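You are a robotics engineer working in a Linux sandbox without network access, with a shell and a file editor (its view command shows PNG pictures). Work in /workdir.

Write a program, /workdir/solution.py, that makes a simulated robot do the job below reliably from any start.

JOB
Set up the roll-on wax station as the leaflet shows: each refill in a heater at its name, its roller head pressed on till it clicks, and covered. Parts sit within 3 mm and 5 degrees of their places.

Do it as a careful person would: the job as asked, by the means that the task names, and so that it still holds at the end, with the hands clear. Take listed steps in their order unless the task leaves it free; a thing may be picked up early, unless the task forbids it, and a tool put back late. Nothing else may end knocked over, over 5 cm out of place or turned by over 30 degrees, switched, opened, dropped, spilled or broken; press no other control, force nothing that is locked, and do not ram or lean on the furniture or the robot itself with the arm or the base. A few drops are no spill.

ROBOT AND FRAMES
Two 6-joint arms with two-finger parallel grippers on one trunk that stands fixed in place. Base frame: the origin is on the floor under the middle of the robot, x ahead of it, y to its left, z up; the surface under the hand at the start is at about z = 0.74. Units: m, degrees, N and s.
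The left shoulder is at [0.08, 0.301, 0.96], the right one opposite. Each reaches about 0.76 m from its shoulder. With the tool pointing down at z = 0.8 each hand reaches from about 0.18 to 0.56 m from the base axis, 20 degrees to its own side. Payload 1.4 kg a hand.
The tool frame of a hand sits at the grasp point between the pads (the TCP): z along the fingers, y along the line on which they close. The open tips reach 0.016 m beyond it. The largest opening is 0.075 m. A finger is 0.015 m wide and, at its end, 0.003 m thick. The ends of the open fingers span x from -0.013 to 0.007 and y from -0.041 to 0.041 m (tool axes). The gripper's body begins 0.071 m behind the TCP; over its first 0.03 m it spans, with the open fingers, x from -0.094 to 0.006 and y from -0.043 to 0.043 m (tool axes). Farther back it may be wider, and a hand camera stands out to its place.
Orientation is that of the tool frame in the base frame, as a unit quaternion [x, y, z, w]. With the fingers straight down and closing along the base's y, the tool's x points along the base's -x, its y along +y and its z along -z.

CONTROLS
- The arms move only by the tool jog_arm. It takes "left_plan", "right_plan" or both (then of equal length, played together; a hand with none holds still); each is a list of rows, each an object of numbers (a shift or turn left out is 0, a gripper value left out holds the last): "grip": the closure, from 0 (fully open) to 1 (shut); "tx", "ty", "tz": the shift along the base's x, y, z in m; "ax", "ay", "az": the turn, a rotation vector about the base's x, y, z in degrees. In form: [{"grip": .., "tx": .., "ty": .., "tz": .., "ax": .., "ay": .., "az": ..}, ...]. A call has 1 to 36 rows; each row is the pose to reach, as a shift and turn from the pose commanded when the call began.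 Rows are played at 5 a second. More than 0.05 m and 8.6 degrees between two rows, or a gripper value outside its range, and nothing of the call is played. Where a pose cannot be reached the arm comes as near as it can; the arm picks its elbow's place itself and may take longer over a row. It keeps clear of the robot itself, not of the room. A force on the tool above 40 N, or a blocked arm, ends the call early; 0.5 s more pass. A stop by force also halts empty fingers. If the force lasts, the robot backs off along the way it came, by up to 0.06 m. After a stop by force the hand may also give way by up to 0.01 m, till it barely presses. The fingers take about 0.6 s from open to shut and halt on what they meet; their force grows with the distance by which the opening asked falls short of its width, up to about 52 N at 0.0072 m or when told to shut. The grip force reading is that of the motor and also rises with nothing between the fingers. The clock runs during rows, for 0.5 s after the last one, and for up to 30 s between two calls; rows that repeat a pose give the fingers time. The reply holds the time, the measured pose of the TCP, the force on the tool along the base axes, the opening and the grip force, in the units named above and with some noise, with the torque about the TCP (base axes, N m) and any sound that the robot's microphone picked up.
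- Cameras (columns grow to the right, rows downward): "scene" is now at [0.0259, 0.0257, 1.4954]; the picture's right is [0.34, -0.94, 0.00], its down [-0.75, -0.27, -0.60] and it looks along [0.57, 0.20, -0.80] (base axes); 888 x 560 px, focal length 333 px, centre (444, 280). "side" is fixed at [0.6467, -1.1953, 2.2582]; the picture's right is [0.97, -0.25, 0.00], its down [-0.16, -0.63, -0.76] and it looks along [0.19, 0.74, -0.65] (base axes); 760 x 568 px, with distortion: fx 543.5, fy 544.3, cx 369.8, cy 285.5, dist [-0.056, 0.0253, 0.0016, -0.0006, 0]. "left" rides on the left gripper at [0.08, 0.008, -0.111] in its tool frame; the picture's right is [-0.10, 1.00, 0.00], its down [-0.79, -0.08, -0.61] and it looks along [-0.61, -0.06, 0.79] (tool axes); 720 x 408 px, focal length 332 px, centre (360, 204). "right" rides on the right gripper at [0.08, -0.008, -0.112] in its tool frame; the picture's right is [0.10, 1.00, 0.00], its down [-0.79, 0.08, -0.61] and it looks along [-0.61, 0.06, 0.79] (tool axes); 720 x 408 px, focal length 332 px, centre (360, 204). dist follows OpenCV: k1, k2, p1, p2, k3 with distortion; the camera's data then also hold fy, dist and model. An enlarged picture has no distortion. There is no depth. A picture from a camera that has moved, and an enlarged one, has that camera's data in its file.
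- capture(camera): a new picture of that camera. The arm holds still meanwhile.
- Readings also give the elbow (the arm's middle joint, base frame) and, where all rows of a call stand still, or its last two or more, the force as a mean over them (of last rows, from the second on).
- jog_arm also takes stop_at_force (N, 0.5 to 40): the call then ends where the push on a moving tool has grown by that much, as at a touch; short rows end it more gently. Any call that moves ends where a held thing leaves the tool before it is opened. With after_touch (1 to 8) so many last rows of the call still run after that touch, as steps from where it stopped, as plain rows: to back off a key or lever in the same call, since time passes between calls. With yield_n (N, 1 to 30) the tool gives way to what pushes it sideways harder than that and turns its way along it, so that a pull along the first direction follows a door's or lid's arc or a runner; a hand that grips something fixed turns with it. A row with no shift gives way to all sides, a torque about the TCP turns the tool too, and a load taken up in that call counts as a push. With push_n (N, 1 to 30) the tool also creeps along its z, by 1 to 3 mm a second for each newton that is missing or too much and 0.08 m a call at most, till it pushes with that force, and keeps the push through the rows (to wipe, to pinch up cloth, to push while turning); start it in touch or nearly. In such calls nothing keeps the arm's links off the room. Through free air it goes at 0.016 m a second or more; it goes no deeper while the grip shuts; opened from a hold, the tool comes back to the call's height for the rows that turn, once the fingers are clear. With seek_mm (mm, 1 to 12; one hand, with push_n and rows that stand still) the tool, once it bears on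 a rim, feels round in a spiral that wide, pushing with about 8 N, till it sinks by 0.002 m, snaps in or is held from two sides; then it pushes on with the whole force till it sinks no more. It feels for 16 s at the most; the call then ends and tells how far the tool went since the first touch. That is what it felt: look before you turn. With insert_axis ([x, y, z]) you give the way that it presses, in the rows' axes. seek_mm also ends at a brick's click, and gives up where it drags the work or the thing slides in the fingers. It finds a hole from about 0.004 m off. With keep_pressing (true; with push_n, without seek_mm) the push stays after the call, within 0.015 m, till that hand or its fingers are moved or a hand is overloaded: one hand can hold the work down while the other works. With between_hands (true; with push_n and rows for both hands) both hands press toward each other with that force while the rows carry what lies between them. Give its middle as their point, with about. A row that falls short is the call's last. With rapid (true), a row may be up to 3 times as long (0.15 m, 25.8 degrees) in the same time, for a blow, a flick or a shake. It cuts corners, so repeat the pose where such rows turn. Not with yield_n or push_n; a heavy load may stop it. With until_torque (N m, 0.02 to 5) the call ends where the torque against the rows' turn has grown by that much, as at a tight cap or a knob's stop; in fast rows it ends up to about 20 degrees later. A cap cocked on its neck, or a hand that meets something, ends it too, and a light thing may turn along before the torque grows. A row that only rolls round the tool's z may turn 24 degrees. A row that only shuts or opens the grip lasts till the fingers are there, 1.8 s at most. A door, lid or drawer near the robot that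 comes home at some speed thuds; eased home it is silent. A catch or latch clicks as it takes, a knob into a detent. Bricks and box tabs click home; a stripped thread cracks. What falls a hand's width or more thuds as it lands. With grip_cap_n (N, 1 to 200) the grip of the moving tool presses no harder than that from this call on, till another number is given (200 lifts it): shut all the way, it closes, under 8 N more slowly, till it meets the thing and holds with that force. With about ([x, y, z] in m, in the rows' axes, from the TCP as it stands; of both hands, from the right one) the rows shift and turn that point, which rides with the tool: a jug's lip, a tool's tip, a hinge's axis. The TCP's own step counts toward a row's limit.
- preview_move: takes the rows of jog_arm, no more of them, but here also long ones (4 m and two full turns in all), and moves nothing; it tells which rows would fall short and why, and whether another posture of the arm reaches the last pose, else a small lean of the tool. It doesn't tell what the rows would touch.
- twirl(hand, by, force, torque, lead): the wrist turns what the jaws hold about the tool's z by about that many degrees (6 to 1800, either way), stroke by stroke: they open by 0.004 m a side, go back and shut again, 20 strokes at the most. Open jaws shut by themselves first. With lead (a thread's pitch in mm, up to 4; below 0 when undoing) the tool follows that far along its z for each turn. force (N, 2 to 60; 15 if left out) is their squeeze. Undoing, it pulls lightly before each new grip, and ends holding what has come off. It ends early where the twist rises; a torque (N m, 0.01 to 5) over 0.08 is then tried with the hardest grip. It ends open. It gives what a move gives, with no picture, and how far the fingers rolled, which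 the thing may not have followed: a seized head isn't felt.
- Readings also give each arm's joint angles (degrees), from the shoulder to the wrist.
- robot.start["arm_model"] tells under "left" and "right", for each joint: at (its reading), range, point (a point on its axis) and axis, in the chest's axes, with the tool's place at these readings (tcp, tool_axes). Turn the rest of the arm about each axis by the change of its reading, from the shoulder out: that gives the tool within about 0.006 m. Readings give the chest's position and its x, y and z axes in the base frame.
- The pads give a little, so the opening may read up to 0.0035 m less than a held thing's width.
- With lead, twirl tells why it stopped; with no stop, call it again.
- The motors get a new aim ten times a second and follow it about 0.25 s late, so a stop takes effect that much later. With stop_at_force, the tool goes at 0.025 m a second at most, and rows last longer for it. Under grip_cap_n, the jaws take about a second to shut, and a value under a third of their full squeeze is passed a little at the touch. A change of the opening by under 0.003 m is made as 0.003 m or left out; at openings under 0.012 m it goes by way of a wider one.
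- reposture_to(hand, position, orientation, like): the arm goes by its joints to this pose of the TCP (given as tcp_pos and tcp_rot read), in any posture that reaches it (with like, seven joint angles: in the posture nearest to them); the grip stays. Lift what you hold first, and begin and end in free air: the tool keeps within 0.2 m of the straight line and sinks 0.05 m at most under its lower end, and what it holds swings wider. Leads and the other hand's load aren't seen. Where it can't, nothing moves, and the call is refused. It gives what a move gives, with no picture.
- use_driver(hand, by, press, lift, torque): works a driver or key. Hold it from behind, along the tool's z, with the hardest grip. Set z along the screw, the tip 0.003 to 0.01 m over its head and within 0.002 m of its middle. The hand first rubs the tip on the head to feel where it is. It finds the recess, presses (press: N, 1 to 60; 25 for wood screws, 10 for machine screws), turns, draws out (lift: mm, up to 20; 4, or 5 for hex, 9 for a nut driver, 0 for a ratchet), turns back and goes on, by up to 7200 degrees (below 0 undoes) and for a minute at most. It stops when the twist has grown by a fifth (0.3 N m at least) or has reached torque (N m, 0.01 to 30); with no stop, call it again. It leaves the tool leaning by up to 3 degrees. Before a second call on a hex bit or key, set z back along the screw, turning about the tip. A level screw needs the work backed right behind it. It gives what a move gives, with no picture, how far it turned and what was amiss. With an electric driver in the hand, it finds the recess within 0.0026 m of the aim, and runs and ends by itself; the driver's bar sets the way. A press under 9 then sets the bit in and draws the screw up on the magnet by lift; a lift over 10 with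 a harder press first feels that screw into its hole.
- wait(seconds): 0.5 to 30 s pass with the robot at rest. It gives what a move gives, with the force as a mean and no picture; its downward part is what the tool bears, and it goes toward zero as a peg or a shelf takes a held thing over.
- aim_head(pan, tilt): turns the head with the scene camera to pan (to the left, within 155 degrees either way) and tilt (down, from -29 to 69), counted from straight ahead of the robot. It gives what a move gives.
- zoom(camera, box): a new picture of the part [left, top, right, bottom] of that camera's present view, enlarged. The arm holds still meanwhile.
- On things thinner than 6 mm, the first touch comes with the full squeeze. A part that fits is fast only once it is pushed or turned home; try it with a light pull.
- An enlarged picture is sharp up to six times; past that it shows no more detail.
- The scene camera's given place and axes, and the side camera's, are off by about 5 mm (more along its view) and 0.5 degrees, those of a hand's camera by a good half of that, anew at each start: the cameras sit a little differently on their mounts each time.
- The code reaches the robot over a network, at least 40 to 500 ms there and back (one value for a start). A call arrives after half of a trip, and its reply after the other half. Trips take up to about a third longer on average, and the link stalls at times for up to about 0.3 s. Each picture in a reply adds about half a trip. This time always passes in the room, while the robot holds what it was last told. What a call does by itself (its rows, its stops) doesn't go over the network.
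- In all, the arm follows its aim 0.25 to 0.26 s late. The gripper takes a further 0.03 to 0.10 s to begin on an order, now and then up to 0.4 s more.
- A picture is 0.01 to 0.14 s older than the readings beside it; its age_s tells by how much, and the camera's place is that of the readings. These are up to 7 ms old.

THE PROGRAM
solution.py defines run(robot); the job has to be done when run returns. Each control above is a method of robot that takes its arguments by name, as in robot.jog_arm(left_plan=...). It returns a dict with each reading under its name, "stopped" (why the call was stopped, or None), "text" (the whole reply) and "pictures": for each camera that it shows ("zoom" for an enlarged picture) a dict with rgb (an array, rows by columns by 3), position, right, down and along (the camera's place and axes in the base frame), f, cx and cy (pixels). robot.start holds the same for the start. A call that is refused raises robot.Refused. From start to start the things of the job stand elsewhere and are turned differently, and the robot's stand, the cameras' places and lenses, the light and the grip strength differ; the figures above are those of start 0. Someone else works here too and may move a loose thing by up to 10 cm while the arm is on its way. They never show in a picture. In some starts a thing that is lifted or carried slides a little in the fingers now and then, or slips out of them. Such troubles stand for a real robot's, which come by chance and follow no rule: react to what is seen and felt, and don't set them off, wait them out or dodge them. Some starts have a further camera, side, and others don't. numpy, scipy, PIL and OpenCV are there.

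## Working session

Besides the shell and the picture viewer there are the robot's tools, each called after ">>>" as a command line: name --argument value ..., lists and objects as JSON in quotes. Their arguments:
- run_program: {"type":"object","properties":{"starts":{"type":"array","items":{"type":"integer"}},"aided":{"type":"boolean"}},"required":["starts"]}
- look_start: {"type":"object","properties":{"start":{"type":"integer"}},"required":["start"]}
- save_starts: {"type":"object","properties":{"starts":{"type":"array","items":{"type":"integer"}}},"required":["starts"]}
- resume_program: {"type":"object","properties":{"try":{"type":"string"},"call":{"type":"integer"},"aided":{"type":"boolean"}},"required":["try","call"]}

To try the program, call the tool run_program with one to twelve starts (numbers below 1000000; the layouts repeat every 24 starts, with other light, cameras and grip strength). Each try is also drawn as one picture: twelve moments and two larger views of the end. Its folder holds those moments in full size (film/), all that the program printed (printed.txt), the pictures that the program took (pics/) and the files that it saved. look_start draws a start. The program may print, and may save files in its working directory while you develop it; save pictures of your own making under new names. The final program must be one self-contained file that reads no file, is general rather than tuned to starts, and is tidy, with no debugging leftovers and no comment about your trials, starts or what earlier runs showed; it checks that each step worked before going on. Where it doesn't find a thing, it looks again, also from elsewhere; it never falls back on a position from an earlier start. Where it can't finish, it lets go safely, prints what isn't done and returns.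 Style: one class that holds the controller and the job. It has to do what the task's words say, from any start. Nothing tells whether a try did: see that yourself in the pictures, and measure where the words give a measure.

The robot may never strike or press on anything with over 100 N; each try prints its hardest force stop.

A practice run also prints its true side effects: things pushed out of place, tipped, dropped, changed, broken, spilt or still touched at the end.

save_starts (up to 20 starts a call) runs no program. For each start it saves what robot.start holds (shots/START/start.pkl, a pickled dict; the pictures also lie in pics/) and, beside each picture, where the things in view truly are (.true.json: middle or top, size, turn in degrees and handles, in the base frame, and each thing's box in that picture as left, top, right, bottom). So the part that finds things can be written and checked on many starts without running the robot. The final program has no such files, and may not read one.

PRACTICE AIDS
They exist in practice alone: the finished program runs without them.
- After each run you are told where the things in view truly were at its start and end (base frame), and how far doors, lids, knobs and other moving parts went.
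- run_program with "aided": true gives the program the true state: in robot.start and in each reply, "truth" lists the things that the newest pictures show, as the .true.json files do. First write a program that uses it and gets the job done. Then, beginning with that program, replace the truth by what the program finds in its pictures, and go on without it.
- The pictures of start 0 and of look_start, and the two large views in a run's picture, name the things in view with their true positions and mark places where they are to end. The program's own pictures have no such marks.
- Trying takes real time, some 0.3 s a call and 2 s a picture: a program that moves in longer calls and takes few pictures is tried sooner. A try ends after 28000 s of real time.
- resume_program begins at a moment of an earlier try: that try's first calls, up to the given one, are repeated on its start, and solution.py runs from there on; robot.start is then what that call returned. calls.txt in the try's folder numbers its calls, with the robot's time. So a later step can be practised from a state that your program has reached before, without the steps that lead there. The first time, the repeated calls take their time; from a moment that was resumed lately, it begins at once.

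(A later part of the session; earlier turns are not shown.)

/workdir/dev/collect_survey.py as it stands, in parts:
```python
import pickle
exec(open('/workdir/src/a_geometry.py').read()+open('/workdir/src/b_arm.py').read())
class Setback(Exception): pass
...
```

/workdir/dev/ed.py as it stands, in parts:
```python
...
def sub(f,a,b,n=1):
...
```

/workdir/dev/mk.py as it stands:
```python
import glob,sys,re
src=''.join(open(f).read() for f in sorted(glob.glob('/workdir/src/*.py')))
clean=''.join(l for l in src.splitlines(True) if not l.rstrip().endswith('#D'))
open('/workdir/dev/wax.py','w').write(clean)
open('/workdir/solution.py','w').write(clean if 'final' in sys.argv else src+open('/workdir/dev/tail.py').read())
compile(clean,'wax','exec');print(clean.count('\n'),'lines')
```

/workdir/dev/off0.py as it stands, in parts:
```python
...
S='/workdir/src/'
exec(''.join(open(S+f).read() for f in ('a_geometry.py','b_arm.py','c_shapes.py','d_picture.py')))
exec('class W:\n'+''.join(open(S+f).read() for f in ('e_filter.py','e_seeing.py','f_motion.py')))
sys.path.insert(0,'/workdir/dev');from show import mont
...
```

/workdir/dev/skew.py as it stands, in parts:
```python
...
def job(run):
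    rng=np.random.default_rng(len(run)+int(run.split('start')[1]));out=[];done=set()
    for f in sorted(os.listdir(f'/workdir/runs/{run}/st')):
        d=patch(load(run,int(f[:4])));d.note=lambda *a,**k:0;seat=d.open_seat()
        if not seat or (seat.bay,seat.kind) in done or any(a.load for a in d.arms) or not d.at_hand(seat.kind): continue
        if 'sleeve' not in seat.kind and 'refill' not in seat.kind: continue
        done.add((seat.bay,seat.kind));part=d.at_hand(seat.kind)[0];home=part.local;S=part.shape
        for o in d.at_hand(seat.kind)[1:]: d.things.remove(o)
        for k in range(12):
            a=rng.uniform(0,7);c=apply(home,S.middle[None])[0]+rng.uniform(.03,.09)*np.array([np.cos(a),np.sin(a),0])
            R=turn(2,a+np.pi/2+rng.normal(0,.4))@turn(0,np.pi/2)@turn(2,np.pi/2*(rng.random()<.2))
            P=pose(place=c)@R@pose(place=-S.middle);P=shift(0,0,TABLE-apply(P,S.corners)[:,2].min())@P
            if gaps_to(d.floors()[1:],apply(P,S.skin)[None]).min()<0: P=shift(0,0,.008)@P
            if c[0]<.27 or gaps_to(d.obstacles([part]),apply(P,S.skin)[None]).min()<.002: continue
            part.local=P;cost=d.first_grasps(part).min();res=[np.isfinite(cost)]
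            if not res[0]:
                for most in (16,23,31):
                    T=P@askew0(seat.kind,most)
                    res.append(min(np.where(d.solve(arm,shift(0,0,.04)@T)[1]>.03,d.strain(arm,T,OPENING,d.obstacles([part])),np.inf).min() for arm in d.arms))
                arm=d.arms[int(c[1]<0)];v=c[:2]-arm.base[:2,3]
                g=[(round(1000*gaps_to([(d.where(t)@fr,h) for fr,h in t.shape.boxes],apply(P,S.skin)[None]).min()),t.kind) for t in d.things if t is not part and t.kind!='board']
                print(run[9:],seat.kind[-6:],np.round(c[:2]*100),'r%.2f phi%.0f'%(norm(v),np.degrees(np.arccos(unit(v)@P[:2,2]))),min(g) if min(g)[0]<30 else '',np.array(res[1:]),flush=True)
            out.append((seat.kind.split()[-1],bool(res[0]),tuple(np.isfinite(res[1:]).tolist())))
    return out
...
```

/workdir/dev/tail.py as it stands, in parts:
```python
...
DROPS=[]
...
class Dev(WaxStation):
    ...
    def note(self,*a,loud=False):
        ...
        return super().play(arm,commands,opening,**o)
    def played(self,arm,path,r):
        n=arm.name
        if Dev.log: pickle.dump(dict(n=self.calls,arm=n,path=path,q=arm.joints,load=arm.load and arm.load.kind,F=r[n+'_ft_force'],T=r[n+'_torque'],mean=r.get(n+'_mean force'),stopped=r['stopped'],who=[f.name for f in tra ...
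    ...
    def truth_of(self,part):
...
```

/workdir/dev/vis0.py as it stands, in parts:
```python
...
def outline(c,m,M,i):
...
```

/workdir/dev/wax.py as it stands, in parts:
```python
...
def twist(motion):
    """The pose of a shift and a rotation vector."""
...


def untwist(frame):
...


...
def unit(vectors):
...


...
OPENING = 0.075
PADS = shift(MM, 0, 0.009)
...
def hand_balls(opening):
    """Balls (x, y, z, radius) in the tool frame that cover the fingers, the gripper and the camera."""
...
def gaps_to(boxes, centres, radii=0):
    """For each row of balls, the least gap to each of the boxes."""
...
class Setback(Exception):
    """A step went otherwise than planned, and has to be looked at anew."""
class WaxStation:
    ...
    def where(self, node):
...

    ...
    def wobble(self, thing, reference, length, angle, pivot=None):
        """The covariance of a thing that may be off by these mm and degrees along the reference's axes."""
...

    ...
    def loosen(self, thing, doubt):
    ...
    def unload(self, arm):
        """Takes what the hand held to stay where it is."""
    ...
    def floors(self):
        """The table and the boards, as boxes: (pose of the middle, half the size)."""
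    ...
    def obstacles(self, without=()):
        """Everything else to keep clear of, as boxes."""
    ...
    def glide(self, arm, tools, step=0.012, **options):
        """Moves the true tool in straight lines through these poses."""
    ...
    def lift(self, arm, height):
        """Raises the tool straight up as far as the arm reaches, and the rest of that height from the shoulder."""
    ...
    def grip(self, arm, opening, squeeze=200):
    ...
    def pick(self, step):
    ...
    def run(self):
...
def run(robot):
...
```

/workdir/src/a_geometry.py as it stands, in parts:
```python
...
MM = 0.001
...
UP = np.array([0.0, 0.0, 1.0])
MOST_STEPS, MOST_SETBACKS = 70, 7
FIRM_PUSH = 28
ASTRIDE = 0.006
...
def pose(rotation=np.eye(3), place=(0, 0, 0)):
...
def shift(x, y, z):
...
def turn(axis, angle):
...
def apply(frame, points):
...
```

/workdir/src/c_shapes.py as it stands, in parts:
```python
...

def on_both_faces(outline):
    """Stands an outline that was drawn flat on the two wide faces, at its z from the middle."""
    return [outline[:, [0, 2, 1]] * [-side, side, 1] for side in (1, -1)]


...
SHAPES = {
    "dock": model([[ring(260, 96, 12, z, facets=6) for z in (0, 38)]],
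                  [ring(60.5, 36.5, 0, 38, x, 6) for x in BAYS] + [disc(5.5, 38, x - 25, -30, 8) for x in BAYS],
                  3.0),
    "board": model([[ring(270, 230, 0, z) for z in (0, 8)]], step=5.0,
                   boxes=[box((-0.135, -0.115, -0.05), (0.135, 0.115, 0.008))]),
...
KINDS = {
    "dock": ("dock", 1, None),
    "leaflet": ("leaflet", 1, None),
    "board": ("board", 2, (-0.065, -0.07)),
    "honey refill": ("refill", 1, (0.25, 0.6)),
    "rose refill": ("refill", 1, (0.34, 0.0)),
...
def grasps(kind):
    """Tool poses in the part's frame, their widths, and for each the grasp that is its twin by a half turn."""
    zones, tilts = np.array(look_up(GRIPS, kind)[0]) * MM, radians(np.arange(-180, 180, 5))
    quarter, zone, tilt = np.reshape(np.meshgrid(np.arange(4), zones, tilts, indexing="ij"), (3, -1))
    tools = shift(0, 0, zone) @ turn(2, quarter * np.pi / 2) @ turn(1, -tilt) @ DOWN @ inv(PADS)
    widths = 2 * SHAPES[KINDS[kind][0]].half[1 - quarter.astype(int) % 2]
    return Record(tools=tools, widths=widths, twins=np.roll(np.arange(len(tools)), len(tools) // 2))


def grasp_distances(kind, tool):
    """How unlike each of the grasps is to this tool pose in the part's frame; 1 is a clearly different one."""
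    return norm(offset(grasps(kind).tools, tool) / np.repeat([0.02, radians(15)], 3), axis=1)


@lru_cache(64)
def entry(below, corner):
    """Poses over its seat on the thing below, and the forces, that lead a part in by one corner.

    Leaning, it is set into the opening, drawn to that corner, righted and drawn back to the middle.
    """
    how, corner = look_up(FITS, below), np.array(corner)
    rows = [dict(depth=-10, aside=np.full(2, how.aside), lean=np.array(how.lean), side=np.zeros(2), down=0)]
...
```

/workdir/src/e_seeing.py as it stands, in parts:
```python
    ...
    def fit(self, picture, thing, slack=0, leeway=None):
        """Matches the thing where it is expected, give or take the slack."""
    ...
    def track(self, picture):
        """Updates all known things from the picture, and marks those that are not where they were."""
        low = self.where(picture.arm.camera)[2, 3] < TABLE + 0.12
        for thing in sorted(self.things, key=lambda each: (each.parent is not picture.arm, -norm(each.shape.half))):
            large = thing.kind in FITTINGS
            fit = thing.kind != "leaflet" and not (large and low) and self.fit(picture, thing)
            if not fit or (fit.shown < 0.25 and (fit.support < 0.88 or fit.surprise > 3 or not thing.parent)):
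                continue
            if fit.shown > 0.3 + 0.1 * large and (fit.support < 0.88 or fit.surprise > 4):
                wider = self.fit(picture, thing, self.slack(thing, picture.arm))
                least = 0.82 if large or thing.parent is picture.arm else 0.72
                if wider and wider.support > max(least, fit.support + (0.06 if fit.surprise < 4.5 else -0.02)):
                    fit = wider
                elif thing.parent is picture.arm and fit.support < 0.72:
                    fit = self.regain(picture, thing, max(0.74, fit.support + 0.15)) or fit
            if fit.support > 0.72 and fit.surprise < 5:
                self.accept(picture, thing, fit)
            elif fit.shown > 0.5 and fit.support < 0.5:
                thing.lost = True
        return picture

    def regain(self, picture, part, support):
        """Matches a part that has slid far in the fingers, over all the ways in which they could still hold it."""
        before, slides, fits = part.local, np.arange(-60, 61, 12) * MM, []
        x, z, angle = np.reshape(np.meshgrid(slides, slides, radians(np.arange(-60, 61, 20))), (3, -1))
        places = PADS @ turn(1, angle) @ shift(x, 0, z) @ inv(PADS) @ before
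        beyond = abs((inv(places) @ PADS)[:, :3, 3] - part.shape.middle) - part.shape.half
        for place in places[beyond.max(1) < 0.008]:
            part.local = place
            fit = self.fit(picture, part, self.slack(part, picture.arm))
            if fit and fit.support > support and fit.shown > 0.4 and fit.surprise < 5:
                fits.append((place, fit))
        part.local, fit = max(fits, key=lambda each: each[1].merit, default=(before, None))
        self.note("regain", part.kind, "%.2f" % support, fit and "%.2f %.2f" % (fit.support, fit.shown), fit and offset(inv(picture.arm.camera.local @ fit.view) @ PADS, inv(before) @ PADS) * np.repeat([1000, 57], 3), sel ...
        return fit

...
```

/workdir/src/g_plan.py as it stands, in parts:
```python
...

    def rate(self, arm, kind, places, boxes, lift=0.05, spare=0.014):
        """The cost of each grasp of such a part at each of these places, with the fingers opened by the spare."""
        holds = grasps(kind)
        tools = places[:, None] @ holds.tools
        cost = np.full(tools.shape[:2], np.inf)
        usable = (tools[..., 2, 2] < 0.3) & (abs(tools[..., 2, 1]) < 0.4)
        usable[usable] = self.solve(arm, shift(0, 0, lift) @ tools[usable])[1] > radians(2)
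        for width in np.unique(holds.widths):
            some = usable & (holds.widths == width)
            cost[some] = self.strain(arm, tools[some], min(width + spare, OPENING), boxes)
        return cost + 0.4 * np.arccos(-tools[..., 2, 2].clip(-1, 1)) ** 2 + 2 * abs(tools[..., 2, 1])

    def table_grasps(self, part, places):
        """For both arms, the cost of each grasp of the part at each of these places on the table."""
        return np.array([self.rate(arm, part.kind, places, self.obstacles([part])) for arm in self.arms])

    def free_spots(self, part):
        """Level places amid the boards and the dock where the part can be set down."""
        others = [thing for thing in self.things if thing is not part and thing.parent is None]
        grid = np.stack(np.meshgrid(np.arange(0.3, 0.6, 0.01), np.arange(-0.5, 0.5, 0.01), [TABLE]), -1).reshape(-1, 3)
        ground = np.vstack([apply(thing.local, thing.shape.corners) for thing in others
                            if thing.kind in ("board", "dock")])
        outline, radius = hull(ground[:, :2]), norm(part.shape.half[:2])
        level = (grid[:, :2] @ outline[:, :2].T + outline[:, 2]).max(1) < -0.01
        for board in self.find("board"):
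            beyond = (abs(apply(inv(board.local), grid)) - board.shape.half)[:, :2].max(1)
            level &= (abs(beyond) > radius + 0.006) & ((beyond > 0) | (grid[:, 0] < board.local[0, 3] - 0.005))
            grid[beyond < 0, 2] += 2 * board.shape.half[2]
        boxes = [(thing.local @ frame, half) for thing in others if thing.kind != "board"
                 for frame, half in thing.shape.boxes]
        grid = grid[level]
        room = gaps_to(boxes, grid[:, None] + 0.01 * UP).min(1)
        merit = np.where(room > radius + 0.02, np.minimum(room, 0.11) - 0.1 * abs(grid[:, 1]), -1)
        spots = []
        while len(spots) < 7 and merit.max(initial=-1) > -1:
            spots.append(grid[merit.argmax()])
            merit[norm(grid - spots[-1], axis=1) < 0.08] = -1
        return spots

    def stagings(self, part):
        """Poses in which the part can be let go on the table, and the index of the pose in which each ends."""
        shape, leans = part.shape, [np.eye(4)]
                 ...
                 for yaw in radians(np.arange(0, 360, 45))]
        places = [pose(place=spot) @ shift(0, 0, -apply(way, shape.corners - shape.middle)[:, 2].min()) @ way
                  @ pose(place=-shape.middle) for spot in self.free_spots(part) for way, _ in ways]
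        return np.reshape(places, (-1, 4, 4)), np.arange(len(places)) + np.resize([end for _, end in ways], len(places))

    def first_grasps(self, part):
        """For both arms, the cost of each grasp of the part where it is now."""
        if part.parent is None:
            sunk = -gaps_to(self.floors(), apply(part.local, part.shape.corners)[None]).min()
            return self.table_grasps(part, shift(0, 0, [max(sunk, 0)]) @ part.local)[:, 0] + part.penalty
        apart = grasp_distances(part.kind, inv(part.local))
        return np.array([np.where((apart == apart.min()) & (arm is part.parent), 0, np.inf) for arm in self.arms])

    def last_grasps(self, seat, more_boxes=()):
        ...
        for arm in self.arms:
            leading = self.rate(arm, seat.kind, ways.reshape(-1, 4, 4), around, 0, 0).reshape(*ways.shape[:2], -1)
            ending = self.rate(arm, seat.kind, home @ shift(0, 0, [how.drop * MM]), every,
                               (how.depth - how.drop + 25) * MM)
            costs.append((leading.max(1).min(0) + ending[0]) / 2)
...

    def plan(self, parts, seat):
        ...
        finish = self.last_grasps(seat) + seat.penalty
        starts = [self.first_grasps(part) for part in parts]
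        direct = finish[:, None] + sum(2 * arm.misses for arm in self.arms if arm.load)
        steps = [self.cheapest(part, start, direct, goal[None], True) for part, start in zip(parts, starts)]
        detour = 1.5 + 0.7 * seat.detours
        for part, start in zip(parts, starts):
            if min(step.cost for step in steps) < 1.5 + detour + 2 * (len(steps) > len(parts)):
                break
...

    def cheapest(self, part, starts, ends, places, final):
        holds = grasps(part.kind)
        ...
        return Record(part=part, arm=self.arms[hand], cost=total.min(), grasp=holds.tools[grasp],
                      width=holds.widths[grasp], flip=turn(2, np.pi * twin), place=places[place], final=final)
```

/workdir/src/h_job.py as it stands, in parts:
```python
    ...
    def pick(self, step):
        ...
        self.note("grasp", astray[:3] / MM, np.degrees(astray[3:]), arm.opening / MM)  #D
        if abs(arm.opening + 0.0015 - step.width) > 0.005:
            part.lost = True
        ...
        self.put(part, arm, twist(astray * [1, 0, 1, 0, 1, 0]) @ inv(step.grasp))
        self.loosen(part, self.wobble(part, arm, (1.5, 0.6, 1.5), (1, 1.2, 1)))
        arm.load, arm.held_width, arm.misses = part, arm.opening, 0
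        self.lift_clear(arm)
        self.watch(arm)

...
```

View /tmp/m.png

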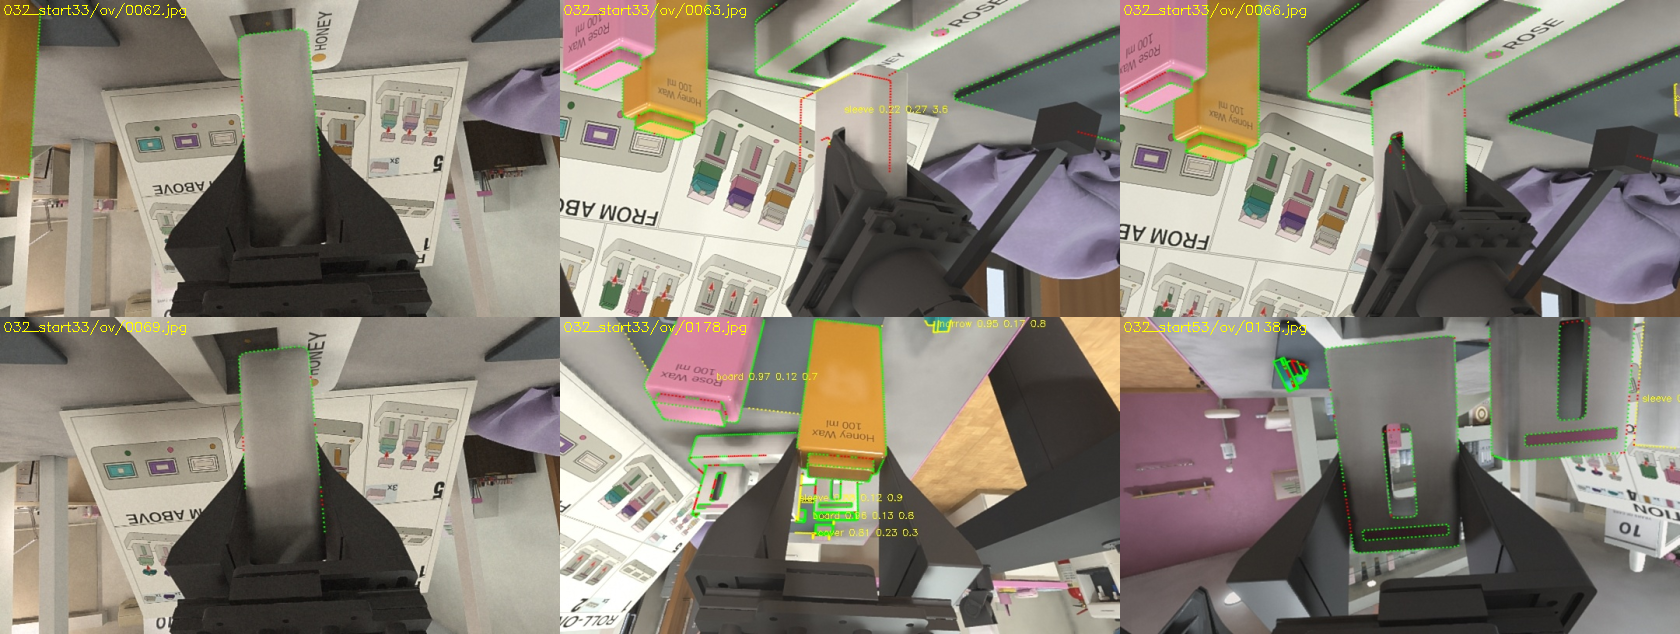

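```bash
cd /workdir/src; cat ../dev/ed.py; python3 - <<'E'
exec(open('../dev/ed.py').read())
sub('e_seeing.py','''                elif thing.parent is picture.arm and fit.support < 0.72:''','''                elif thing.parent is picture.arm and fit.support < 0.72 and thing.shape.half[2] > 0.03:''')
sub('e_seeing.py','"""Matches a part that has slid far in the fingers, over all the ways in which they could still hold it."""','"""Matches a long part that has slid far in the fingers, over all the ways in which they could hold it."""')
sub('c_shapes.py','''    return Record(tools=tools, widths=widths, twins=np.roll(np.arange(len(tools)), len(tools) // 2))
''','''    return Record(tools=tools, widths=widths, twins=np.roll(np.arange(len(tools)), len(tools) // 2))


@lru_cache(16)
def pinches(kind):
    """Grasps that sit askew on the part by up to 30 degrees, with their widths and skews."""
    shape, holds, hand = SHAPES[KINDS[kind][0]], grasps(kind), hand_balls(OPENING)
    yaw, lean, back = np.reshape(np.meshgrid(*[radians(np.arange(-24, 25, 8))] * 2, [0, 0.007]), (3, -1, 1))
    tools = holds.tools[::3] @ PADS @ turn(2, yaw) @ turn(0, lean) @ inv(PADS) @ shift(0, 0, -back)
    skews, widths = np.broadcast_arrays(np.hypot(yaw, lean), holds.widths[::3])
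    tips = (tools @ shift(MM, np.array([0.47 * widths, -0.47 * widths]), 0.012))[..., :3, 3]
    usable = (np.sort(abs(tips - shape.middle) - shape.half) < [0, -0.003, 0]).all((0, -1)) & (skews < radians(30))
    usable[usable] = gaps_to(shape.boxes, apply(tools[usable], hand[:, :3]), hand[:, 3]).min(1) > 0.0035
    return Record(tools=tools[usable], widths=(widths + 0.035 * skews).round(2)[usable], skews=skews[usable])
''')
sub('c_shapes.py','''def on_both_faces(outline):''','''def resting(shape, spots, ways):
    """The poses of a thing that is put on each of these spots, turned in each of these ways."""
    ways = shift(0, 0, -apply(ways, shape.corners - shape.middle)[..., 2].min(1)) @ ways @ pose(place=-shape.middle)
    return np.reshape([pose(place=spot) @ ways for spot in spots], (-1, 4, 4))


def on_both_faces(outline):''')
sub('g_plan.py','''        places = [pose(place=spot) @ shift(0, 0, -apply(way, shape.corners - shape.middle)[:, 2].min()) @ way
                  @ pose(place=-shape.middle) for spot in self.free_spots(part) for way, _ in ways]
        return np.reshape(places, (-1, 4, 4)), np.arange(len(places)) + np.resize([end for _, end in ways], len(places))
''','''        places = resting(shape, self.free_spots(part), np.array([way for way, _ in ways]))
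        return places, np.arange(len(places)) + np.resize([end for _, end in ways], len(places))
''')
sub('g_plan.py','''    def rate(self, arm, kind, places, boxes, lift=0.05, spare=0.014):
        """The cost of each grasp of such a part at each of these places, with the fingers opened by the spare."""
        holds = grasps(kind)
''','''    def rate(self, arm, holds, places, boxes, lift=0.05, spare=0.014):
        """The cost of each hold on a part at each of these places, with the fingers opened by the spare."""
''')
sub('g_plan.py','''    def table_grasps(self, part, places):
        """For both arms, the cost of each grasp of the part at each of these places on the table."""
        return np.array([self.rate(arm, part.kind, places, self.obstacles([part])) for arm in self.arms])
''','''    def table_grasps(self, part, places, holds=grasps):
        """For both arms, the cost of each grasp of the part at each of these places on the table."""
        return np.array([self.rate(arm, holds(part.kind), places, self.obstacles([part])) for arm in self.arms])
''')
sub('g_plan.py','self.rate(arm, seat.kind, ways.reshape','self.rate(arm, holds, ways.reshape')
sub('g_plan.py','''            ending = self.rate(arm, seat.kind, home @ shift(0, 0, [how.drop * MM]), every,
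                               (how.depth - how.drop + 25) * MM)''','''            ending = self.rate(arm, holds, home @ shift(0, 0, [how.drop * MM]), every, (how.depth - how.drop + 25) * MM)''')
sub('g_plan.py','''        level = (grid[:, :2] @ outline[:, :2].T + outline[:, 2]).max(1) < -0.01
''','''        inland = -(grid[:, :2] @ outline[:, :2].T + outline[:, 2]).max(1)
        level = inland > 0.01
''')
sub('g_plan.py','''        grid = grid[level]
        room = gaps_to(boxes, grid[:, None] + 0.01 * UP).min(1)
        merit = np.where(room > radius + 0.02, np.minimum(room, 0.11) - 0.1 * abs(grid[:, 1]), -1)
''','''        room = gaps_to(boxes, grid[:, None] + 0.01 * UP).min(1)
        merit = np.minimum(room, 0.11) + np.minimum(inland, 1.5 * part.shape.half[2]) - 0.1 * abs(grid[:, 1])
        merit[~level | (room < radius + 0.02)] = -1
''')
sub('g_plan.py','''"""Level places amid the boards and the dock where the part can be set down."""''','''"""Level places amid the boards and the dock, well away from the table's edge, to set the part down."""''')
sub('g_plan.py','''    def first_grasps(self, part):
        """For both arms, the cost of each grasp of the part where it is now."""
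        if part.parent is None:
            sunk = -gaps_to(self.floors(), apply(part.local, part.shape.corners)[None]).min()
            return self.table_grasps(part, shift(0, 0, [max(sunk, 0)]) @ part.local)[:, 0] + part.penalty
''','''    def loose_grasps(self, part, holds):
        """For both arms, the cost of each of these holds on a part where it lies."""
        sunk = -gaps_to(self.floors(), apply(part.local, part.shape.corners)[None]).min()
        return self.table_grasps(part, shift(0, 0, [max(sunk, 0)]) @ part.local, holds)[:, 0]

    def first_grasps(self, part):
        """For both arms, the cost of each grasp of the part where it is now."""
        if part.parent is None:
            return self.loose_grasps(part, grasps) + part.penalty
''')
sub('g_plan.py','''        starts = [self.first_grasps(part) for part in parts]
''','''        starts = [self.first_grasps(part) for part in parts]
        if np.min(starts) > AWKWARD:
            step = min(map(self.fetching, parts), key=lambda each: each.cost)
            if step.cost + 2 < np.min(starts):
                return step
''')
sub('g_plan.py','''    def cheapest(self, part''','''    def fetching(self, part):
        """A step that pinches a part askew where it cannot be grasped, and lays it down where it can."""
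        holds = pinches(part.kind)
        starts = self.loose_grasps(part, pinches) + 6 * holds.skews ** 2
        hand, way = np.unravel_index(starts.argmin(), starts.shape)
        turned = turn(2, radians(np.arange(0, 360, 30))) @ pose(part.local[:3, :3])
        places = resting(part.shape, self.free_spots(part), turned)
        if np.isinf(starts.min()) or not len(places):
            return Record(cost=np.inf)
        hold = Record(tools=holds.tools[[way]], widths=holds.widths[[way]])
        ends = self.rate(self.arms[hand], hold, places, self.obstacles([part]))[:, 0]
        ends += self.table_grasps(part, places).min((0, 2))
        return Record(part=part, arm=self.arms[hand], cost=max(starts.min(), ends.min()), grasp=holds.tools[way],
                      width=holds.widths[way], skew=holds.skews[way], flip=np.eye(4), place=places[ends.argmin()],
                      final=False)

    def cheapest(self, part''')
sub('g_plan.py','width=holds.widths[grasp], flip=turn','width=holds.widths[grasp], skew=0, flip=turn')
sub('h_job.py','if abs(arm.opening + 0.0015 - step.width) > 0.005:','if abs(arm.opening + 0.0015 - step.width) > 0.005 + 0.05 * step.skew:')
sub('h_job.py','''        self.loosen(part, self.wobble(part, arm, (1.5, 0.6, 1.5), (1, 1.2, 1)))
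''','''        self.loosen(part, self.wobble(part, arm, (1.5, 0.6, 1.5), (1, 1.2, 1)))
        self.loosen(part, self.wobble(part, arm, 0, np.degrees(step.skew) / 2, (step.grasp @ PADS)[:3, 3]))
''')
sub('a_geometry.py','FIRM_PUSH = 28','AWKWARD = 6\nFIRM_PUSH = 28')
E
cd ..; python3 dev/mk.py; python3 - <<'E'
s=open('/workdir/dev/skew.py').read()
a=s.index("                for most in (16,23,31):");b=s.index("                arm=d.arms[int")
s=s[:a]+"                t0=time.process_time();st=d.fetching(part);res.append(st.cost)\n"+s[b:]
s=s.replace("print(run[9:],seat.kind[-6:]","if st.cost>3.3: print(run[9:],seat.kind[-6:]").replace(",flush=True)",",'%.1fs'%(time.process_time()-t0),flush=True)")
open('/workdir/dev/skew.py','w').write(s)
E
OMP_NUM_THREADS=1 timeout 560 python3 dev/skew.py
```

```text
import os;os.chdir('/workdir/src')
def sub(f,a,b,n=1):
    s=open(f).read();assert s.count(a)>=1,(f,a);open(f,'w').write(s.replace(a,b) if n==0 else s.replace(a,b,n))
def cut(f,a,b,new):
    s=open(f).read();i=s.index(a);j=s.index(b,i) if b else len(s);open(f,'w').write(s[:i]+new+s[j:])
1952 lines
1 sleeve [67. 24.] r0.62 phi89 (27, 'leaflet') [inf] 0.0s
1 sleeve [67. 26.] r0.62 phi91  [inf] 0.0s
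1 sleeve [72. 39.] r0.67 phi88  [inf] 0.0s
1 refill [ 59. -38.] r0.53 phi89 (4, 'rose refill') [inf] 1.0s
26 refill [ 50. -29.] r0.44 phi48 (2, 'rose refill') [4.3] 2.3s
31 sleeve [66. 54.] r0.65 phi89  [inf] 0.1s
31 sleeve [68. 43.] r0.63 phi89  [inf] 0.1s
9 refill [ 62. -26.] r0.56 phi100 (16, 'rose refill') [5.1] 1.6s
[(('refill', False, (False,)), 1), (('refill', False, (True,)), 27), (('refill', True, ()), 275), (('sleeve', False, (False,)), 5), (('sleeve', False, (True,)), 46), (('sleeve', True, ()), 294)]
```

```bash
cd /workdir; python3 - <<'E'
s=open('dev/tail.py').read()
s=s.replace("    def played(self,arm,path,r):","""    def pick(self,step):
        super().pick(step);part,arm=step.part,step.arm;foot=self.where(part)[:3,3]
        if step.skew: self.note('PINCHED',np.degrees(step.skew),step.width/MM,arm.opening/MM,untwist(inv(PADS)@part.local@step.grasp@PADS)*np.repeat([1000,57],3),self.truth_of(part),loud=True)
        hit=[x for x in DROPS if x[0] in part.kind and x[2]=='tip' and norm((foot-arm.base[:3,3])[:2])>x[3] and self.where(part)[2,2]>.9]
        if hit:
            DROPS.remove(hit[0]);radial=unit((foot-arm.base[:3,3])*[1,1,0])
            self.glide(arm,[pose(place=foot-.03*UP)@twist(np.r_[0,0,0,radial*radians(hit[0][1])])@pose(place=-foot)@self.where(arm)])
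            self.unload(arm);self.grip(arm,OPENING);self.lift(arm,.08);part.lost=True;raise Setback('PRACTICE TIP')
    def played(self,arm,path,r):""")
open('dev/tail.py','w').write(s)
E
cat > dev/drops.py <<'E'
{25:[('sleeve',-38,'tip',.58),('refill',35,'tip',.53)],
 55:[('sleeve',-38,'tip',.56),('refill',35,'tip',.53)],
 57:[('sleeve',-38,'tip',.54),('refill',35,'tip',.55)],
 34:[('sleeve',-38,'tip',.56),('refill',35,'tip',.55)]}
E
python3 dev/mk.py
```

```text
1952 lines
```

>>> run_program --starts '[25,55,57,34]' --aided true

```text
start 25: the program ran to its end; ended at 1181 s after 586 calls; force stops 0; side effects: none; picture: runs/033_start25/film.png
truly, at the start (base frame, m): wax heater dock middle [0.543, -0.067, 0.759], turned -1.0 degrees; heater sleeve middle [0.465, 0.336, 0.798], turned -57.0 degrees; honey wax refill middle [0.573, -0.293, 0.807], turned -77.0 degrees; roller cover middle [0.407, 0.356, 0.757], turned 77.0 degrees; heater sleeve middle [0.51, 0.22, 0.798], turned 14.0 degrees; rose wax refill middle [0.549, -0.369, 0.807], turned 121.0 degrees; roller cover middle [0.418, 0.238, 0.76], turned 80.0 degrees; heater sleeve middle [0.691, 0.293, 0.769], turned 101.0 degrees; aloe wax refill middle [0.553, -0.456, 0.807], turned -101.0 degrees; roller cover middle [0.415, 0.117, 0.76], turned -29.0 degrees; wide roller head middle [0.442, -0.473, 0.759], turned 30.0 degrees; medium roller head middle [0.455, -0.328, 0.759], turned 51.0 degrees; narrow roller head middle [0.403, -0.41, 0.753], turned -38.0 degrees; left wax station board middle [0.516, 0.211, 0.744], turned -89.0 degrees; right wax station board middle [0.539, -0.388, 0.748], turned -77.0 degrees
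truly, at the end (base frame, m): wax heater dock middle [0.543, -0.067, 0.759], turned -1.0 degrees; heater sleeve middle [0.542, -0.06, 0.804], turned -1.0 degrees; honey wax refill middle [0.459, -0.06, 0.825], turned -1.0 degrees; roller cover middle [0.459, -0.06, 0.902], turned -1.0 degrees; heater sleeve middle [0.628, -0.063, 0.804], turned -1.0 degrees; rose wax refill middle [0.542, -0.061, 0.825], turned 179.0 degrees; roller cover middle [0.629, -0.062, 0.902], turned 0.0 degrees; heater sleeve middle [0.458, -0.06, 0.804], turned -1.0 degrees; aloe wax refill middle [0.629, -0.063, 0.825], turned -1.0 degrees; roller cover middle [0.542, -0.06, 0.902], turned -2.0 degrees; wide roller head middle [0.459, -0.06, 0.893], turned 179.0 degrees; medium roller head middle [0.542, -0.061, 0.893], turned 179.0 degrees; narrow roller head middle [0.629, -0.063, 0.893], turned 0.0 degrees; right wax station board middle [0.541, -0.388, 0.748], turned -78.0 degrees; left wax station board middle [0.516, 0.211, 0.744], turned -89.0 degrees
truly, parts that move: nail bar stool seat turns from 0 (shut) to 360 (open) degrees: 0 at the start, 0 to 0 on the way, 0 at the end
[459 948s] STOP stopped in row 5 (right hand): the held thing left the tool; the commanded pose is now the measured one
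[459 948s] PRESS TROUBLE the right arm was stopped in row 5 (right hand): the held thing left the tool; the commanded pose is now the measured one
[586 1181s] end [4, 4, 4] cpu 384.1

start 55: the program ran to its end; ended at 1441 s after 648 calls; force stops 0; side effects: none; picture: runs/033_start55/film.png
truly, at the start (base frame, m): wax heater dock middle [0.536, -0.015, 0.759], turned 10.0 degrees; heater sleeve middle [0.625, 0.47, 0.798], turned 23.0 degrees; honey wax refill middle [0.555, -0.19, 0.807], turned -87.0 degrees; roller cover middle [0.398, 0.379, 0.758], turned -55.0 degrees; heater sleeve middle [0.54, 0.415, 0.798], turned 148.0 degrees; rose wax refill middle [0.56, -0.275, 0.807], turned -87.0 degrees; roller cover middle [0.449, 0.306, 0.76], turned -18.0 degrees; heater sleeve middle [0.562, 0.256, 0.798], turned -105.0 degrees; aloe wax refill middle [0.565, -0.36, 0.807], turned -87.0 degrees; roller cover middle [0.407, 0.231, 0.757], turned 4.0 degrees; wide roller head middle [0.423, -0.345, 0.759], turned -6.0 degrees; medium roller head middle [0.514, -0.231, 0.759], turned 94.0 degrees; narrow roller head middle [0.455, -0.281, 0.763], turned -87.0 degrees; left wax station board middle [0.528, 0.333, 0.744], turned -85.0 degrees; right wax station board middle [0.505, -0.278, 0.748], turned -87.0 degrees
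truly, at the end (base frame, m): wax heater dock middle [0.537, -0.014, 0.759], turned 11.0 degrees; heater sleeve middle [0.453, -0.023, 0.804], turned -169.0 degrees; honey wax refill middle [0.453, -0.024, 0.825], turned 11.0 degrees; roller cover middle [0.453, -0.024, 0.902], turned -170.0 degrees; heater sleeve middle [0.62, 0.008, 0.804], turned -168.0 degrees; rose wax refill middle [0.537, -0.008, 0.825], turned -169.0 degrees; roller cover middle [0.62, 0.007, 0.902], turned -169.0 degrees; heater sleeve middle [0.537, -0.008, 0.804], turned -170.0 degrees; aloe wax refill middle [0.621, 0.008, 0.825], turned -168.0 degrees; roller cover middle [0.536, -0.008, 0.902], turned 11.0 degrees; wide roller head middle [0.453, -0.024, 0.893], turned -170.0 degrees; medium roller head middle [0.537, -0.008, 0.893], turned -169.0 degrees; narrow roller head middle [0.621, 0.008, 0.893], turned 12.0 degrees; right wax station board middle [0.505, -0.278, 0.748], turned -87.0 degrees; left wax station board middle [0.528, 0.333, 0.744], turned -85.0 degrees
truly, parts that move: nail bar stool seat turns from 0 (shut) to 360 (open) degrees: 0 at the start, 0 to 0 on the way, 0 at the end
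[135 349s] SETBACK PRACTICE TIP
[151 383s] PINCHED 11.3 70.0 62.5 [-1.2 -1.2  4.4  0.2  1.2 -0.1] T[0.596, 0.547, 0.794] y4 t91
[374 814s] SETBACK the medium head does not sit in its place
[648 1441s] end [4, 4, 4] cpu 338.9

start 57: the program ran to its end; ended at 1239 s after 674 calls; force stops 0; side effects: none; picture: runs/033_start57/film.png
truly, at the start (base frame, m): wax heater dock middle [0.536, -0.023, 0.759], turned -171.0 degrees; heater sleeve middle [0.603, 0.405, 0.798], turned -87.0 degrees; honey wax refill middle [0.605, -0.179, 0.807], turned -94.0 degrees; roller cover middle [0.469, 0.456, 0.758], turned -147.0 degrees; heater sleeve middle [0.548, 0.323, 0.798], turned -68.0 degrees; rose wax refill middle [0.555, -0.254, 0.807], turned -6.0 degrees; roller cover middle [0.461, 0.358, 0.76], turned 5.0 degrees; heater sleeve middle [0.456, 0.204, 0.798], turned -94.0 degrees; aloe wax refill middle [0.623, -0.369, 0.807], turned 83.0 degrees; roller cover middle [0.538, 0.244, 0.76], turned -10.0 degrees; wide roller head middle [0.458, -0.346, 0.759], turned -161.0 degrees; medium roller head middle [0.437, -0.181, 0.759], turned -74.0 degrees; narrow roller head middle [0.396, -0.277, 0.751], turned 109.0 degrees; left wax station board middle [0.553, 0.317, 0.744], turned -87.0 degrees; right wax station board middle [0.544, -0.26, 0.748], turned -94.0 degrees
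truly, at the end (base frame, m): wax heater dock middle [0.536, -0.023, 0.759], turned -171.0 degrees; heater sleeve middle [0.537, -0.028, 0.804], turned -171.0 degrees; honey wax refill middle [0.621, -0.015, 0.825], turned 10.0 degrees; roller cover middle [0.454, -0.04, 0.902], turned 8.0 degrees; heater sleeve middle [0.621, -0.015, 0.804], turned 10.0 degrees; rose wax refill middle [0.537, -0.027, 0.825], turned 9.0 degrees; roller cover middle [0.62, -0.014, 0.902], turned -169.0 degrees; heater sleeve middle [0.453, -0.041, 0.804], turned -171.0 degrees; aloe wax refill middle [0.453, -0.041, 0.825], turned -171.0 degrees; roller cover middle [0.536, -0.027, 0.902], turned 10.0 degrees; wide roller head middle [0.621, -0.015, 0.893], turned 11.0 degrees; medium roller head middle [0.537, -0.027, 0.893], turned -170.0 degrees; narrow roller head middle [0.453, -0.041, 0.893], turned 9.0 degrees; left wax station board middle [0.553, 0.317, 0.744], turned -87.0 degrees; right wax station board middle [0.544, -0.26, 0.748], turned -94.0 degrees
truly, parts that move: nail bar stool seat turns from 0 (shut) to 360 (open) degrees: 0 at the start, 0 to 0 on the way, 0 at the end
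[56 137s] TROUBLE the sleeve has slid in the fingers
[56 137s] SETBACK the sleeve has slid in the fingers
[80 187s] SETBACK PRACTICE TIP
[205 408s] SETBACK the right arm does not reach
[291 543s] SETBACK PRACTICE TIP
[306 570s] PINCHED 11.3 30.0 24.9 [  4.4   0.5 -13.    7.7   1.2  -7.5] T[0.594, -0.439, 0.805] y-137 t95
[405 759s] TROUBLE there is no room to lead the wide head in
[405 759s] SETBACK there is no room to lead the wide head in
[674 1239s] end [4, 4, 4] cpu 306.4

start 34: the program ran to its end; ended at 1473 s after 743 calls; force stops 0; side effects: none; picture: runs/033_start34/film.png
truly, at the start (base frame, m): wax heater dock middle [0.486, -0.137, 0.759], turned 17.0 degrees; heater sleeve middle [0.63, 0.266, 0.798], turned 156.0 degrees; honey wax refill middle [0.553, -0.337, 0.807], turned 141.0 degrees; roller cover middle [0.488, 0.305, 0.757], turned 132.0 degrees; heater sleeve middle [0.623, 0.202, 0.798], turned 162.0 degrees; rose wax refill middle [0.606, -0.408, 0.807], turned -87.0 degrees; roller cover middle [0.504, 0.187, 0.76], turned -2.0 degrees; heater sleeve middle [0.49, 0.117, 0.798], turned -136.0 degrees; aloe wax refill middle [0.566, -0.435, 0.807], turned 88.0 degrees; roller cover middle [0.409, 0.106, 0.757], turned 44.0 degrees; wide roller head middle [0.426, -0.481, 0.756], turned -138.0 degrees; medium roller head middle [0.496, -0.329, 0.763], turned -87.0 degrees; narrow roller head middle [0.395, -0.405, 0.751], turned 105.0 degrees; right wax station board middle [0.551, -0.411, 0.748], turned -87.0 degrees
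truly, at the end (base frame, m): wax heater dock middle [0.486, -0.137, 0.759], turned 17.0 degrees; heater sleeve middle [0.483, -0.131, 0.804], turned -163.0 degrees; honey wax refill middle [0.403, -0.154, 0.825], turned -163.0 degrees; roller cover middle [0.402, -0.154, 0.903], turned 16.0 degrees; heater sleeve middle [0.403, -0.155, 0.804], turned -163.0 degrees; rose wax refill middle [0.483, -0.13, 0.825], turned -163.0 degrees; roller cover middle [0.482, -0.13, 0.902], turned 17.0 degrees; heater sleeve middle [0.566, -0.105, 0.804], turned -163.0 degrees; aloe wax refill middle [0.566, -0.106, 0.825], turned 17.0 degrees; roller cover middle [0.566, -0.106, 0.902], turned 16.0 degrees; wide roller head middle [0.403, -0.154, 0.894], turned 16.0 degrees; medium roller head middle [0.483, -0.13, 0.893], turned 17.0 degrees; narrow roller head middle [0.566, -0.106, 0.893], turned 16.0 degrees; right wax station board middle [0.554, -0.41, 0.748], turned -86.0 degrees
truly, parts that move: nail bar stool seat turns from 0 (shut) to 360 (open) degrees: 0 at the start, 0 to 0 on the way, 0 at the end
[115 360s] SETBACK PRACTICE TIP
[283 646s] SETBACK the rose refill does not sit in its place
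[320 731s] SETBACK PRACTICE TIP
[337 763s] SETBACK the rose refill has slipped from the fingers
[358 808s] SETBACK the rose refill has slipped from the fingers
[379 838s] PINCHED 16.0 60.0 52.8 [-4.4 -2.5  2.9 -3.8 -3.   0.2] T[0.65, -0.454, 0.798] y-174 t87
[743 1473s] end [4, 4, 4] cpu 422.3
```

```bash
cd /workdir; v(){ grep -v "adopt?\|      pic" runs/$1/log.txt | awk -F'[][ ]' '/^\[/{n=$2} n>='$2' && n<='$3 | cut -c1-190; echo; }; v 033_start57 20 70;  v 033_start57 186 208; v 033_start57 385 408; v 033_start55 340 380; v 033_start34 245 380
```

```text
[39 107s] survey: missing [] cpu 61.4
[39 107s] plan sleeve [45. 20. 75.] up 1.0 left FINAL cost 1.6 w35 tilt pick 45 put 45
[42 118s] reconsider sleeve 0.85/0.84 m64 > 0.54/0.33 m1 c0.25 dz0.00
[49 127s] grasp [ 2.2 -3.8  1.1] [ 0.3 -0.1 -0.7] 34.8
[54 134s]    hover [20.7 -2.6 50.1] [-0.6 -1.5 -0.2] lag [-0.3 -0.2  0.8 -1.5  0.9  0.4] T[0.604, -0.012, 0.851] y9 t2
[56 137s] TROUBLE the sleeve has slid in the fingers
[56 137s] SETBACK the sleeve has slid in the fingers
[58 140s] plan sleeve [62. -1. 82.] up 1.0 left stage [48. 13. 74.] cost 3.0 w35 tilt pick 39 put 45
[67 159s] plan sleeve [48. 13. 74.] up 1.0 right FINAL cost 1.2 w35 tilt pick 40 put 40
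[70 172s] reconsider sleeve 0.87/0.83 m67 > 0.70/0.23 m11 c0.51 dz-0.38

[190 376s]    hover [10.2 -6.1 53.2] [-1.4 -1.8 -0.5] lag [-0.3  0.9 -1.7  0.8  0.8  0.8] T[0.444, -0.038, 0.852] y-171 t1
[195 382s]    ready [1.6 0.  0.  inf] [-5.  -7.9] [ 2.7  2.8 38.2] [ 7.9 -4.9 -0.2] lag [ 0.1  0.8 -0.9 -0.3 -0.9  0.2] T[0.454, -0.037, 0.84] y-171 t9
[196 388s]    blind [-0.9  0.6  7. ] [-0.  -0.2  0.1] lag [-0.2  0.8 -0.3  2.3 -0.2  0.3] T[0.453, -0.042, 0.809] y-170 t1
[198 388s]    straight [2.1 0.2 6.9] [ 0.1 -1.4  0.3] lag [-0.3  0.7 -0.2  2.3 -0.1  0.3] T[0.453, -0.042, 0.809] y-170 t1
[199 390s]    down [ 1.9 -0.2  0.8] [-0.1 -0.2 -0. ] lag [-0.1 -0.8  0.6 -0.8  0.4 -0.5] T[0.453, -0.042, 0.804] y-171 t1
[202 394s]    sits? [0.1 0.  0.4] [0. 0.] T[0.454, -0.042, 0.804] y-171 t0
[202 394s] plan honey refill [ 61. -17.  75.] up 1.0 right stage [ 53. -32.  75.] cost 3.6 w49 tilt pick 25 put 20
[205 408s] reconsider honey refill 0.92/0.73 m61 > 0.92/0.73 m62 c0.62 dz1.00
[205 408s] SETBACK the right arm does not reach
[208 412s] plan honey refill [ 60. -18.  75.] up 1.0 right stage [ 53. -32.  75.] cost 3.7 w49 tilt pick 25 put 25

[388 735s] plan wide head [ 50. -35.  75.] up 1.0 right FINAL cost 1.9 w25 tilt pick 45 put 45
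[390 741s] reconsider wide head 0.96/1.00 m115 > 0.96/1.00 m115 c0.44 dz1.00
[400 753s] grasp [2.9 1.5 0.1] [-0.6  0.8  0.2] 24.4
[405 759s]    hover [ 1.7  1.5 38.8] [ 0.5 -6.3  0.3] lag [ 0.2 -0.4  2.  -1.2 -0.6 -0.2] T[0.622, -0.013, 0.931] y11 t7
[405 759s] TROUBLE there is no room to lead the wide head in
[405 759s] SETBACK there is no room to lead the wide head in
[407 762s] plan wide head [62. -2. 97.] up 1.0 right stage [ 49. -36.  76.] cost 5.1 w25 tilt pick 50 put 12

[341 750s]    ready [inf 0.5 2.2 0.4] [-5.  10.8] [-3.6  4.  18.8] [-10.7  -4.9   0.4] lag [ 0.2 -0.9 -1.6  0.9 -0.6 -0.1] T[0.613, 0.013, 0.911] y11 t12
[343 759s]    blind [-0.3  3.   2.9] [ 0.1 -0.6  0.2] lag [-0.1  0.5 -0.8  2.  -0.  -0.3] T[0.619, 0.008, 0.896] y10 t2
[345 759s]    straight [-0.2  0.3  3.2] [ 0.2 -0.4  0.2] lag [-0.1  0.5 -0.6  1.9  0.  -0.3] T[0.619, 0.008, 0.896] y10 t2
[348 764s]    sits? [ 0.  -0.1  2.8] [-1.4  1.1] T[0.619, 0.008, 0.896] y10 t2
[348 764s] pressing left 3.2 26.2 41.4 -30.0
[357 784s]    ready [-2.1 -4.4 -5. ]
[359 787s]    push 4 [-2.  -3.6 -1.7] [ 0.1  3.   1.6  3.5  1.2 -0.7] 5.9 T[0.62, 0.008, 0.896] y10 t1
[360 789s]    push 8 [-1.8 -3.3 -1.4] [ 0.2  4.4  3.5  5.4  1.9 -1.2] 5.6 T[0.62, 0.008, 0.896] y10 t1
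[361 791s]    push 12 [-2.4 -2.5  0.8] [ 0.1  6.2  3.6  9.2  2.8 -1.6] 5.6 T[0.621, 0.007, 0.894] y10 t3
[362 792s] TEXT ['heard: snap'] {'heard': 'snap'}
[362 792s]    push 16 [-0.5 -1.1  1.1] [ 0.1  7.9  4.7 11.3  3.6 -2.1] 5.6 T[0.62, 0.008, 0.893] y10 t0
[363 795s]    push 0 [-2.1 -6.3 -2.8] [ 0.2 -0.8  0.2 -0.4 -0.1 -0. ] 5.9 T[0.62, 0.008, 0.893] y10 t0
[374 814s] SETBACK the medium head does not sit in its place

[247 592s] reconsider aloe refill 0.94/0.69 m61 > 0.94/0.69 m61 c0.54 dz1.00
[255 602s] grasp [1.6 0.1 0.6] [-0.   0.  -0.1] 24.7
[260 608s]    hover [ -8.4   0.1 114.8] [-0.4  2.1  0. ] lag [-0.2 -1.8  0.4 -1.4  0.3  0.4] T[0.559, -0.107, 0.939] y17 t2
[265 612s]    ready [inf  0.  4.  0.] [-5.  -8.9] [  3.1   3.5 103.7] [ 8.9 -5.2 -0. ] lag [-0.3 -1.5 -0.8 -1.3  0.9 -0.8] T[0.565, -0.112, 0.928] y17 t10
[266 618s]    blind [-4.9 -0.1 65.3] [0.1 1.6 0.2] lag [ 0.3  0.8 -1.   1.3  0.1 -0.4] T[0.563, -0.107, 0.891] y17 t1
[268 618s]    straight [-1.4  1.6 66. ] [-0.5  3.6 -0.3] lag [ 0.3  0.6 -0.8  1.1 -0.  -0.4] T[0.563, -0.107, 0.891] y17 t1
[269 622s]    down [-1.9  0.6  5.2] [-0.1  0.6 -0. ] lag [-0.3 -1.4  0.9 -1.   0.4  0.5] T[0.562, -0.108, 0.831] y17 t2
[272 625s]    sits? [ 0.4 -0.   1. ] [-0.   0.2] T[0.566, -0.106, 0.825] y17 t0
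[283 646s] SETBACK the rose refill does not sit in its place
[304 700s] plan rose refill [ 61. -40.  75.] up 1.0 right stage [38. -1. 74.] cost 2.1 w49 tilt pick 30 put 30
[306 713s] reconsider rose refill 0.93/0.65 m57 > 0.94/0.65 m58 c0.65 dz1.00
[315 723s] grasp [5.2 1.1 0.1] [-0.2  0.9  0.1] 48.6
[320 731s] SETBACK PRACTICE TIP
[325 738s] plan rose refill [ 67. -39.  76.] up -0.0 right stage [36.  4. 75.] cost 2.2 w60 tilt pick -25 put -25
[327 748s] reconsider rose refill 0.90/1.00 m82 > 0.95/1.00 m82 c0.57 dz1.00
[336 762s] grasp [0.6 1.1 0.7] [-0.2  0.4 -0.4] 56.6
[337 763s] SETBACK the rose refill has slipped from the fingers
[344 777s] plan rose refill [ 65. -39.  76.] up 0.0 right stage [32. -1. 75.] cost 1.3 w60 tilt pick 47 put 47
[346 790s] reconsider rose refill 0.81/0.80 m42 > 0.81/0.79 m42 c0.48 dz1.00
[357 805s] grasp [ 5.4  0.9 -0.6] [-0.4  0.8  0.2] 56.6
[358 808s] SETBACK the rose refill has slipped from the fingers
[363 816s] plan rose refill [ 65. -39.  75.] up 0.0 right stage [32. -1. 75.] cost 1.5 w60 tilt pick 49 put 49
[365 825s] reconsider rose refill 0.88/0.70 m46 > 0.88/0.69 m46 c0.55 dz1.00
[377 836s] grasp [-1.3 -3.1  1.7] [ 0.3  0.  -0.5] 53.2
[379 838s] regain rose refill 0.78 0.91 0.81 [ 2.8 -0.9 -2.4  2.9 -2.2 -3.5] T[0.65, -0.454, 0.798] y-174 t87
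[379 838s] PINCHED 16.0 60.0 52.8 [-4.4 -2.5  2.9 -3.8 -3.   0.2] T[0.65, -0.454, 0.798] y-174 t87
```

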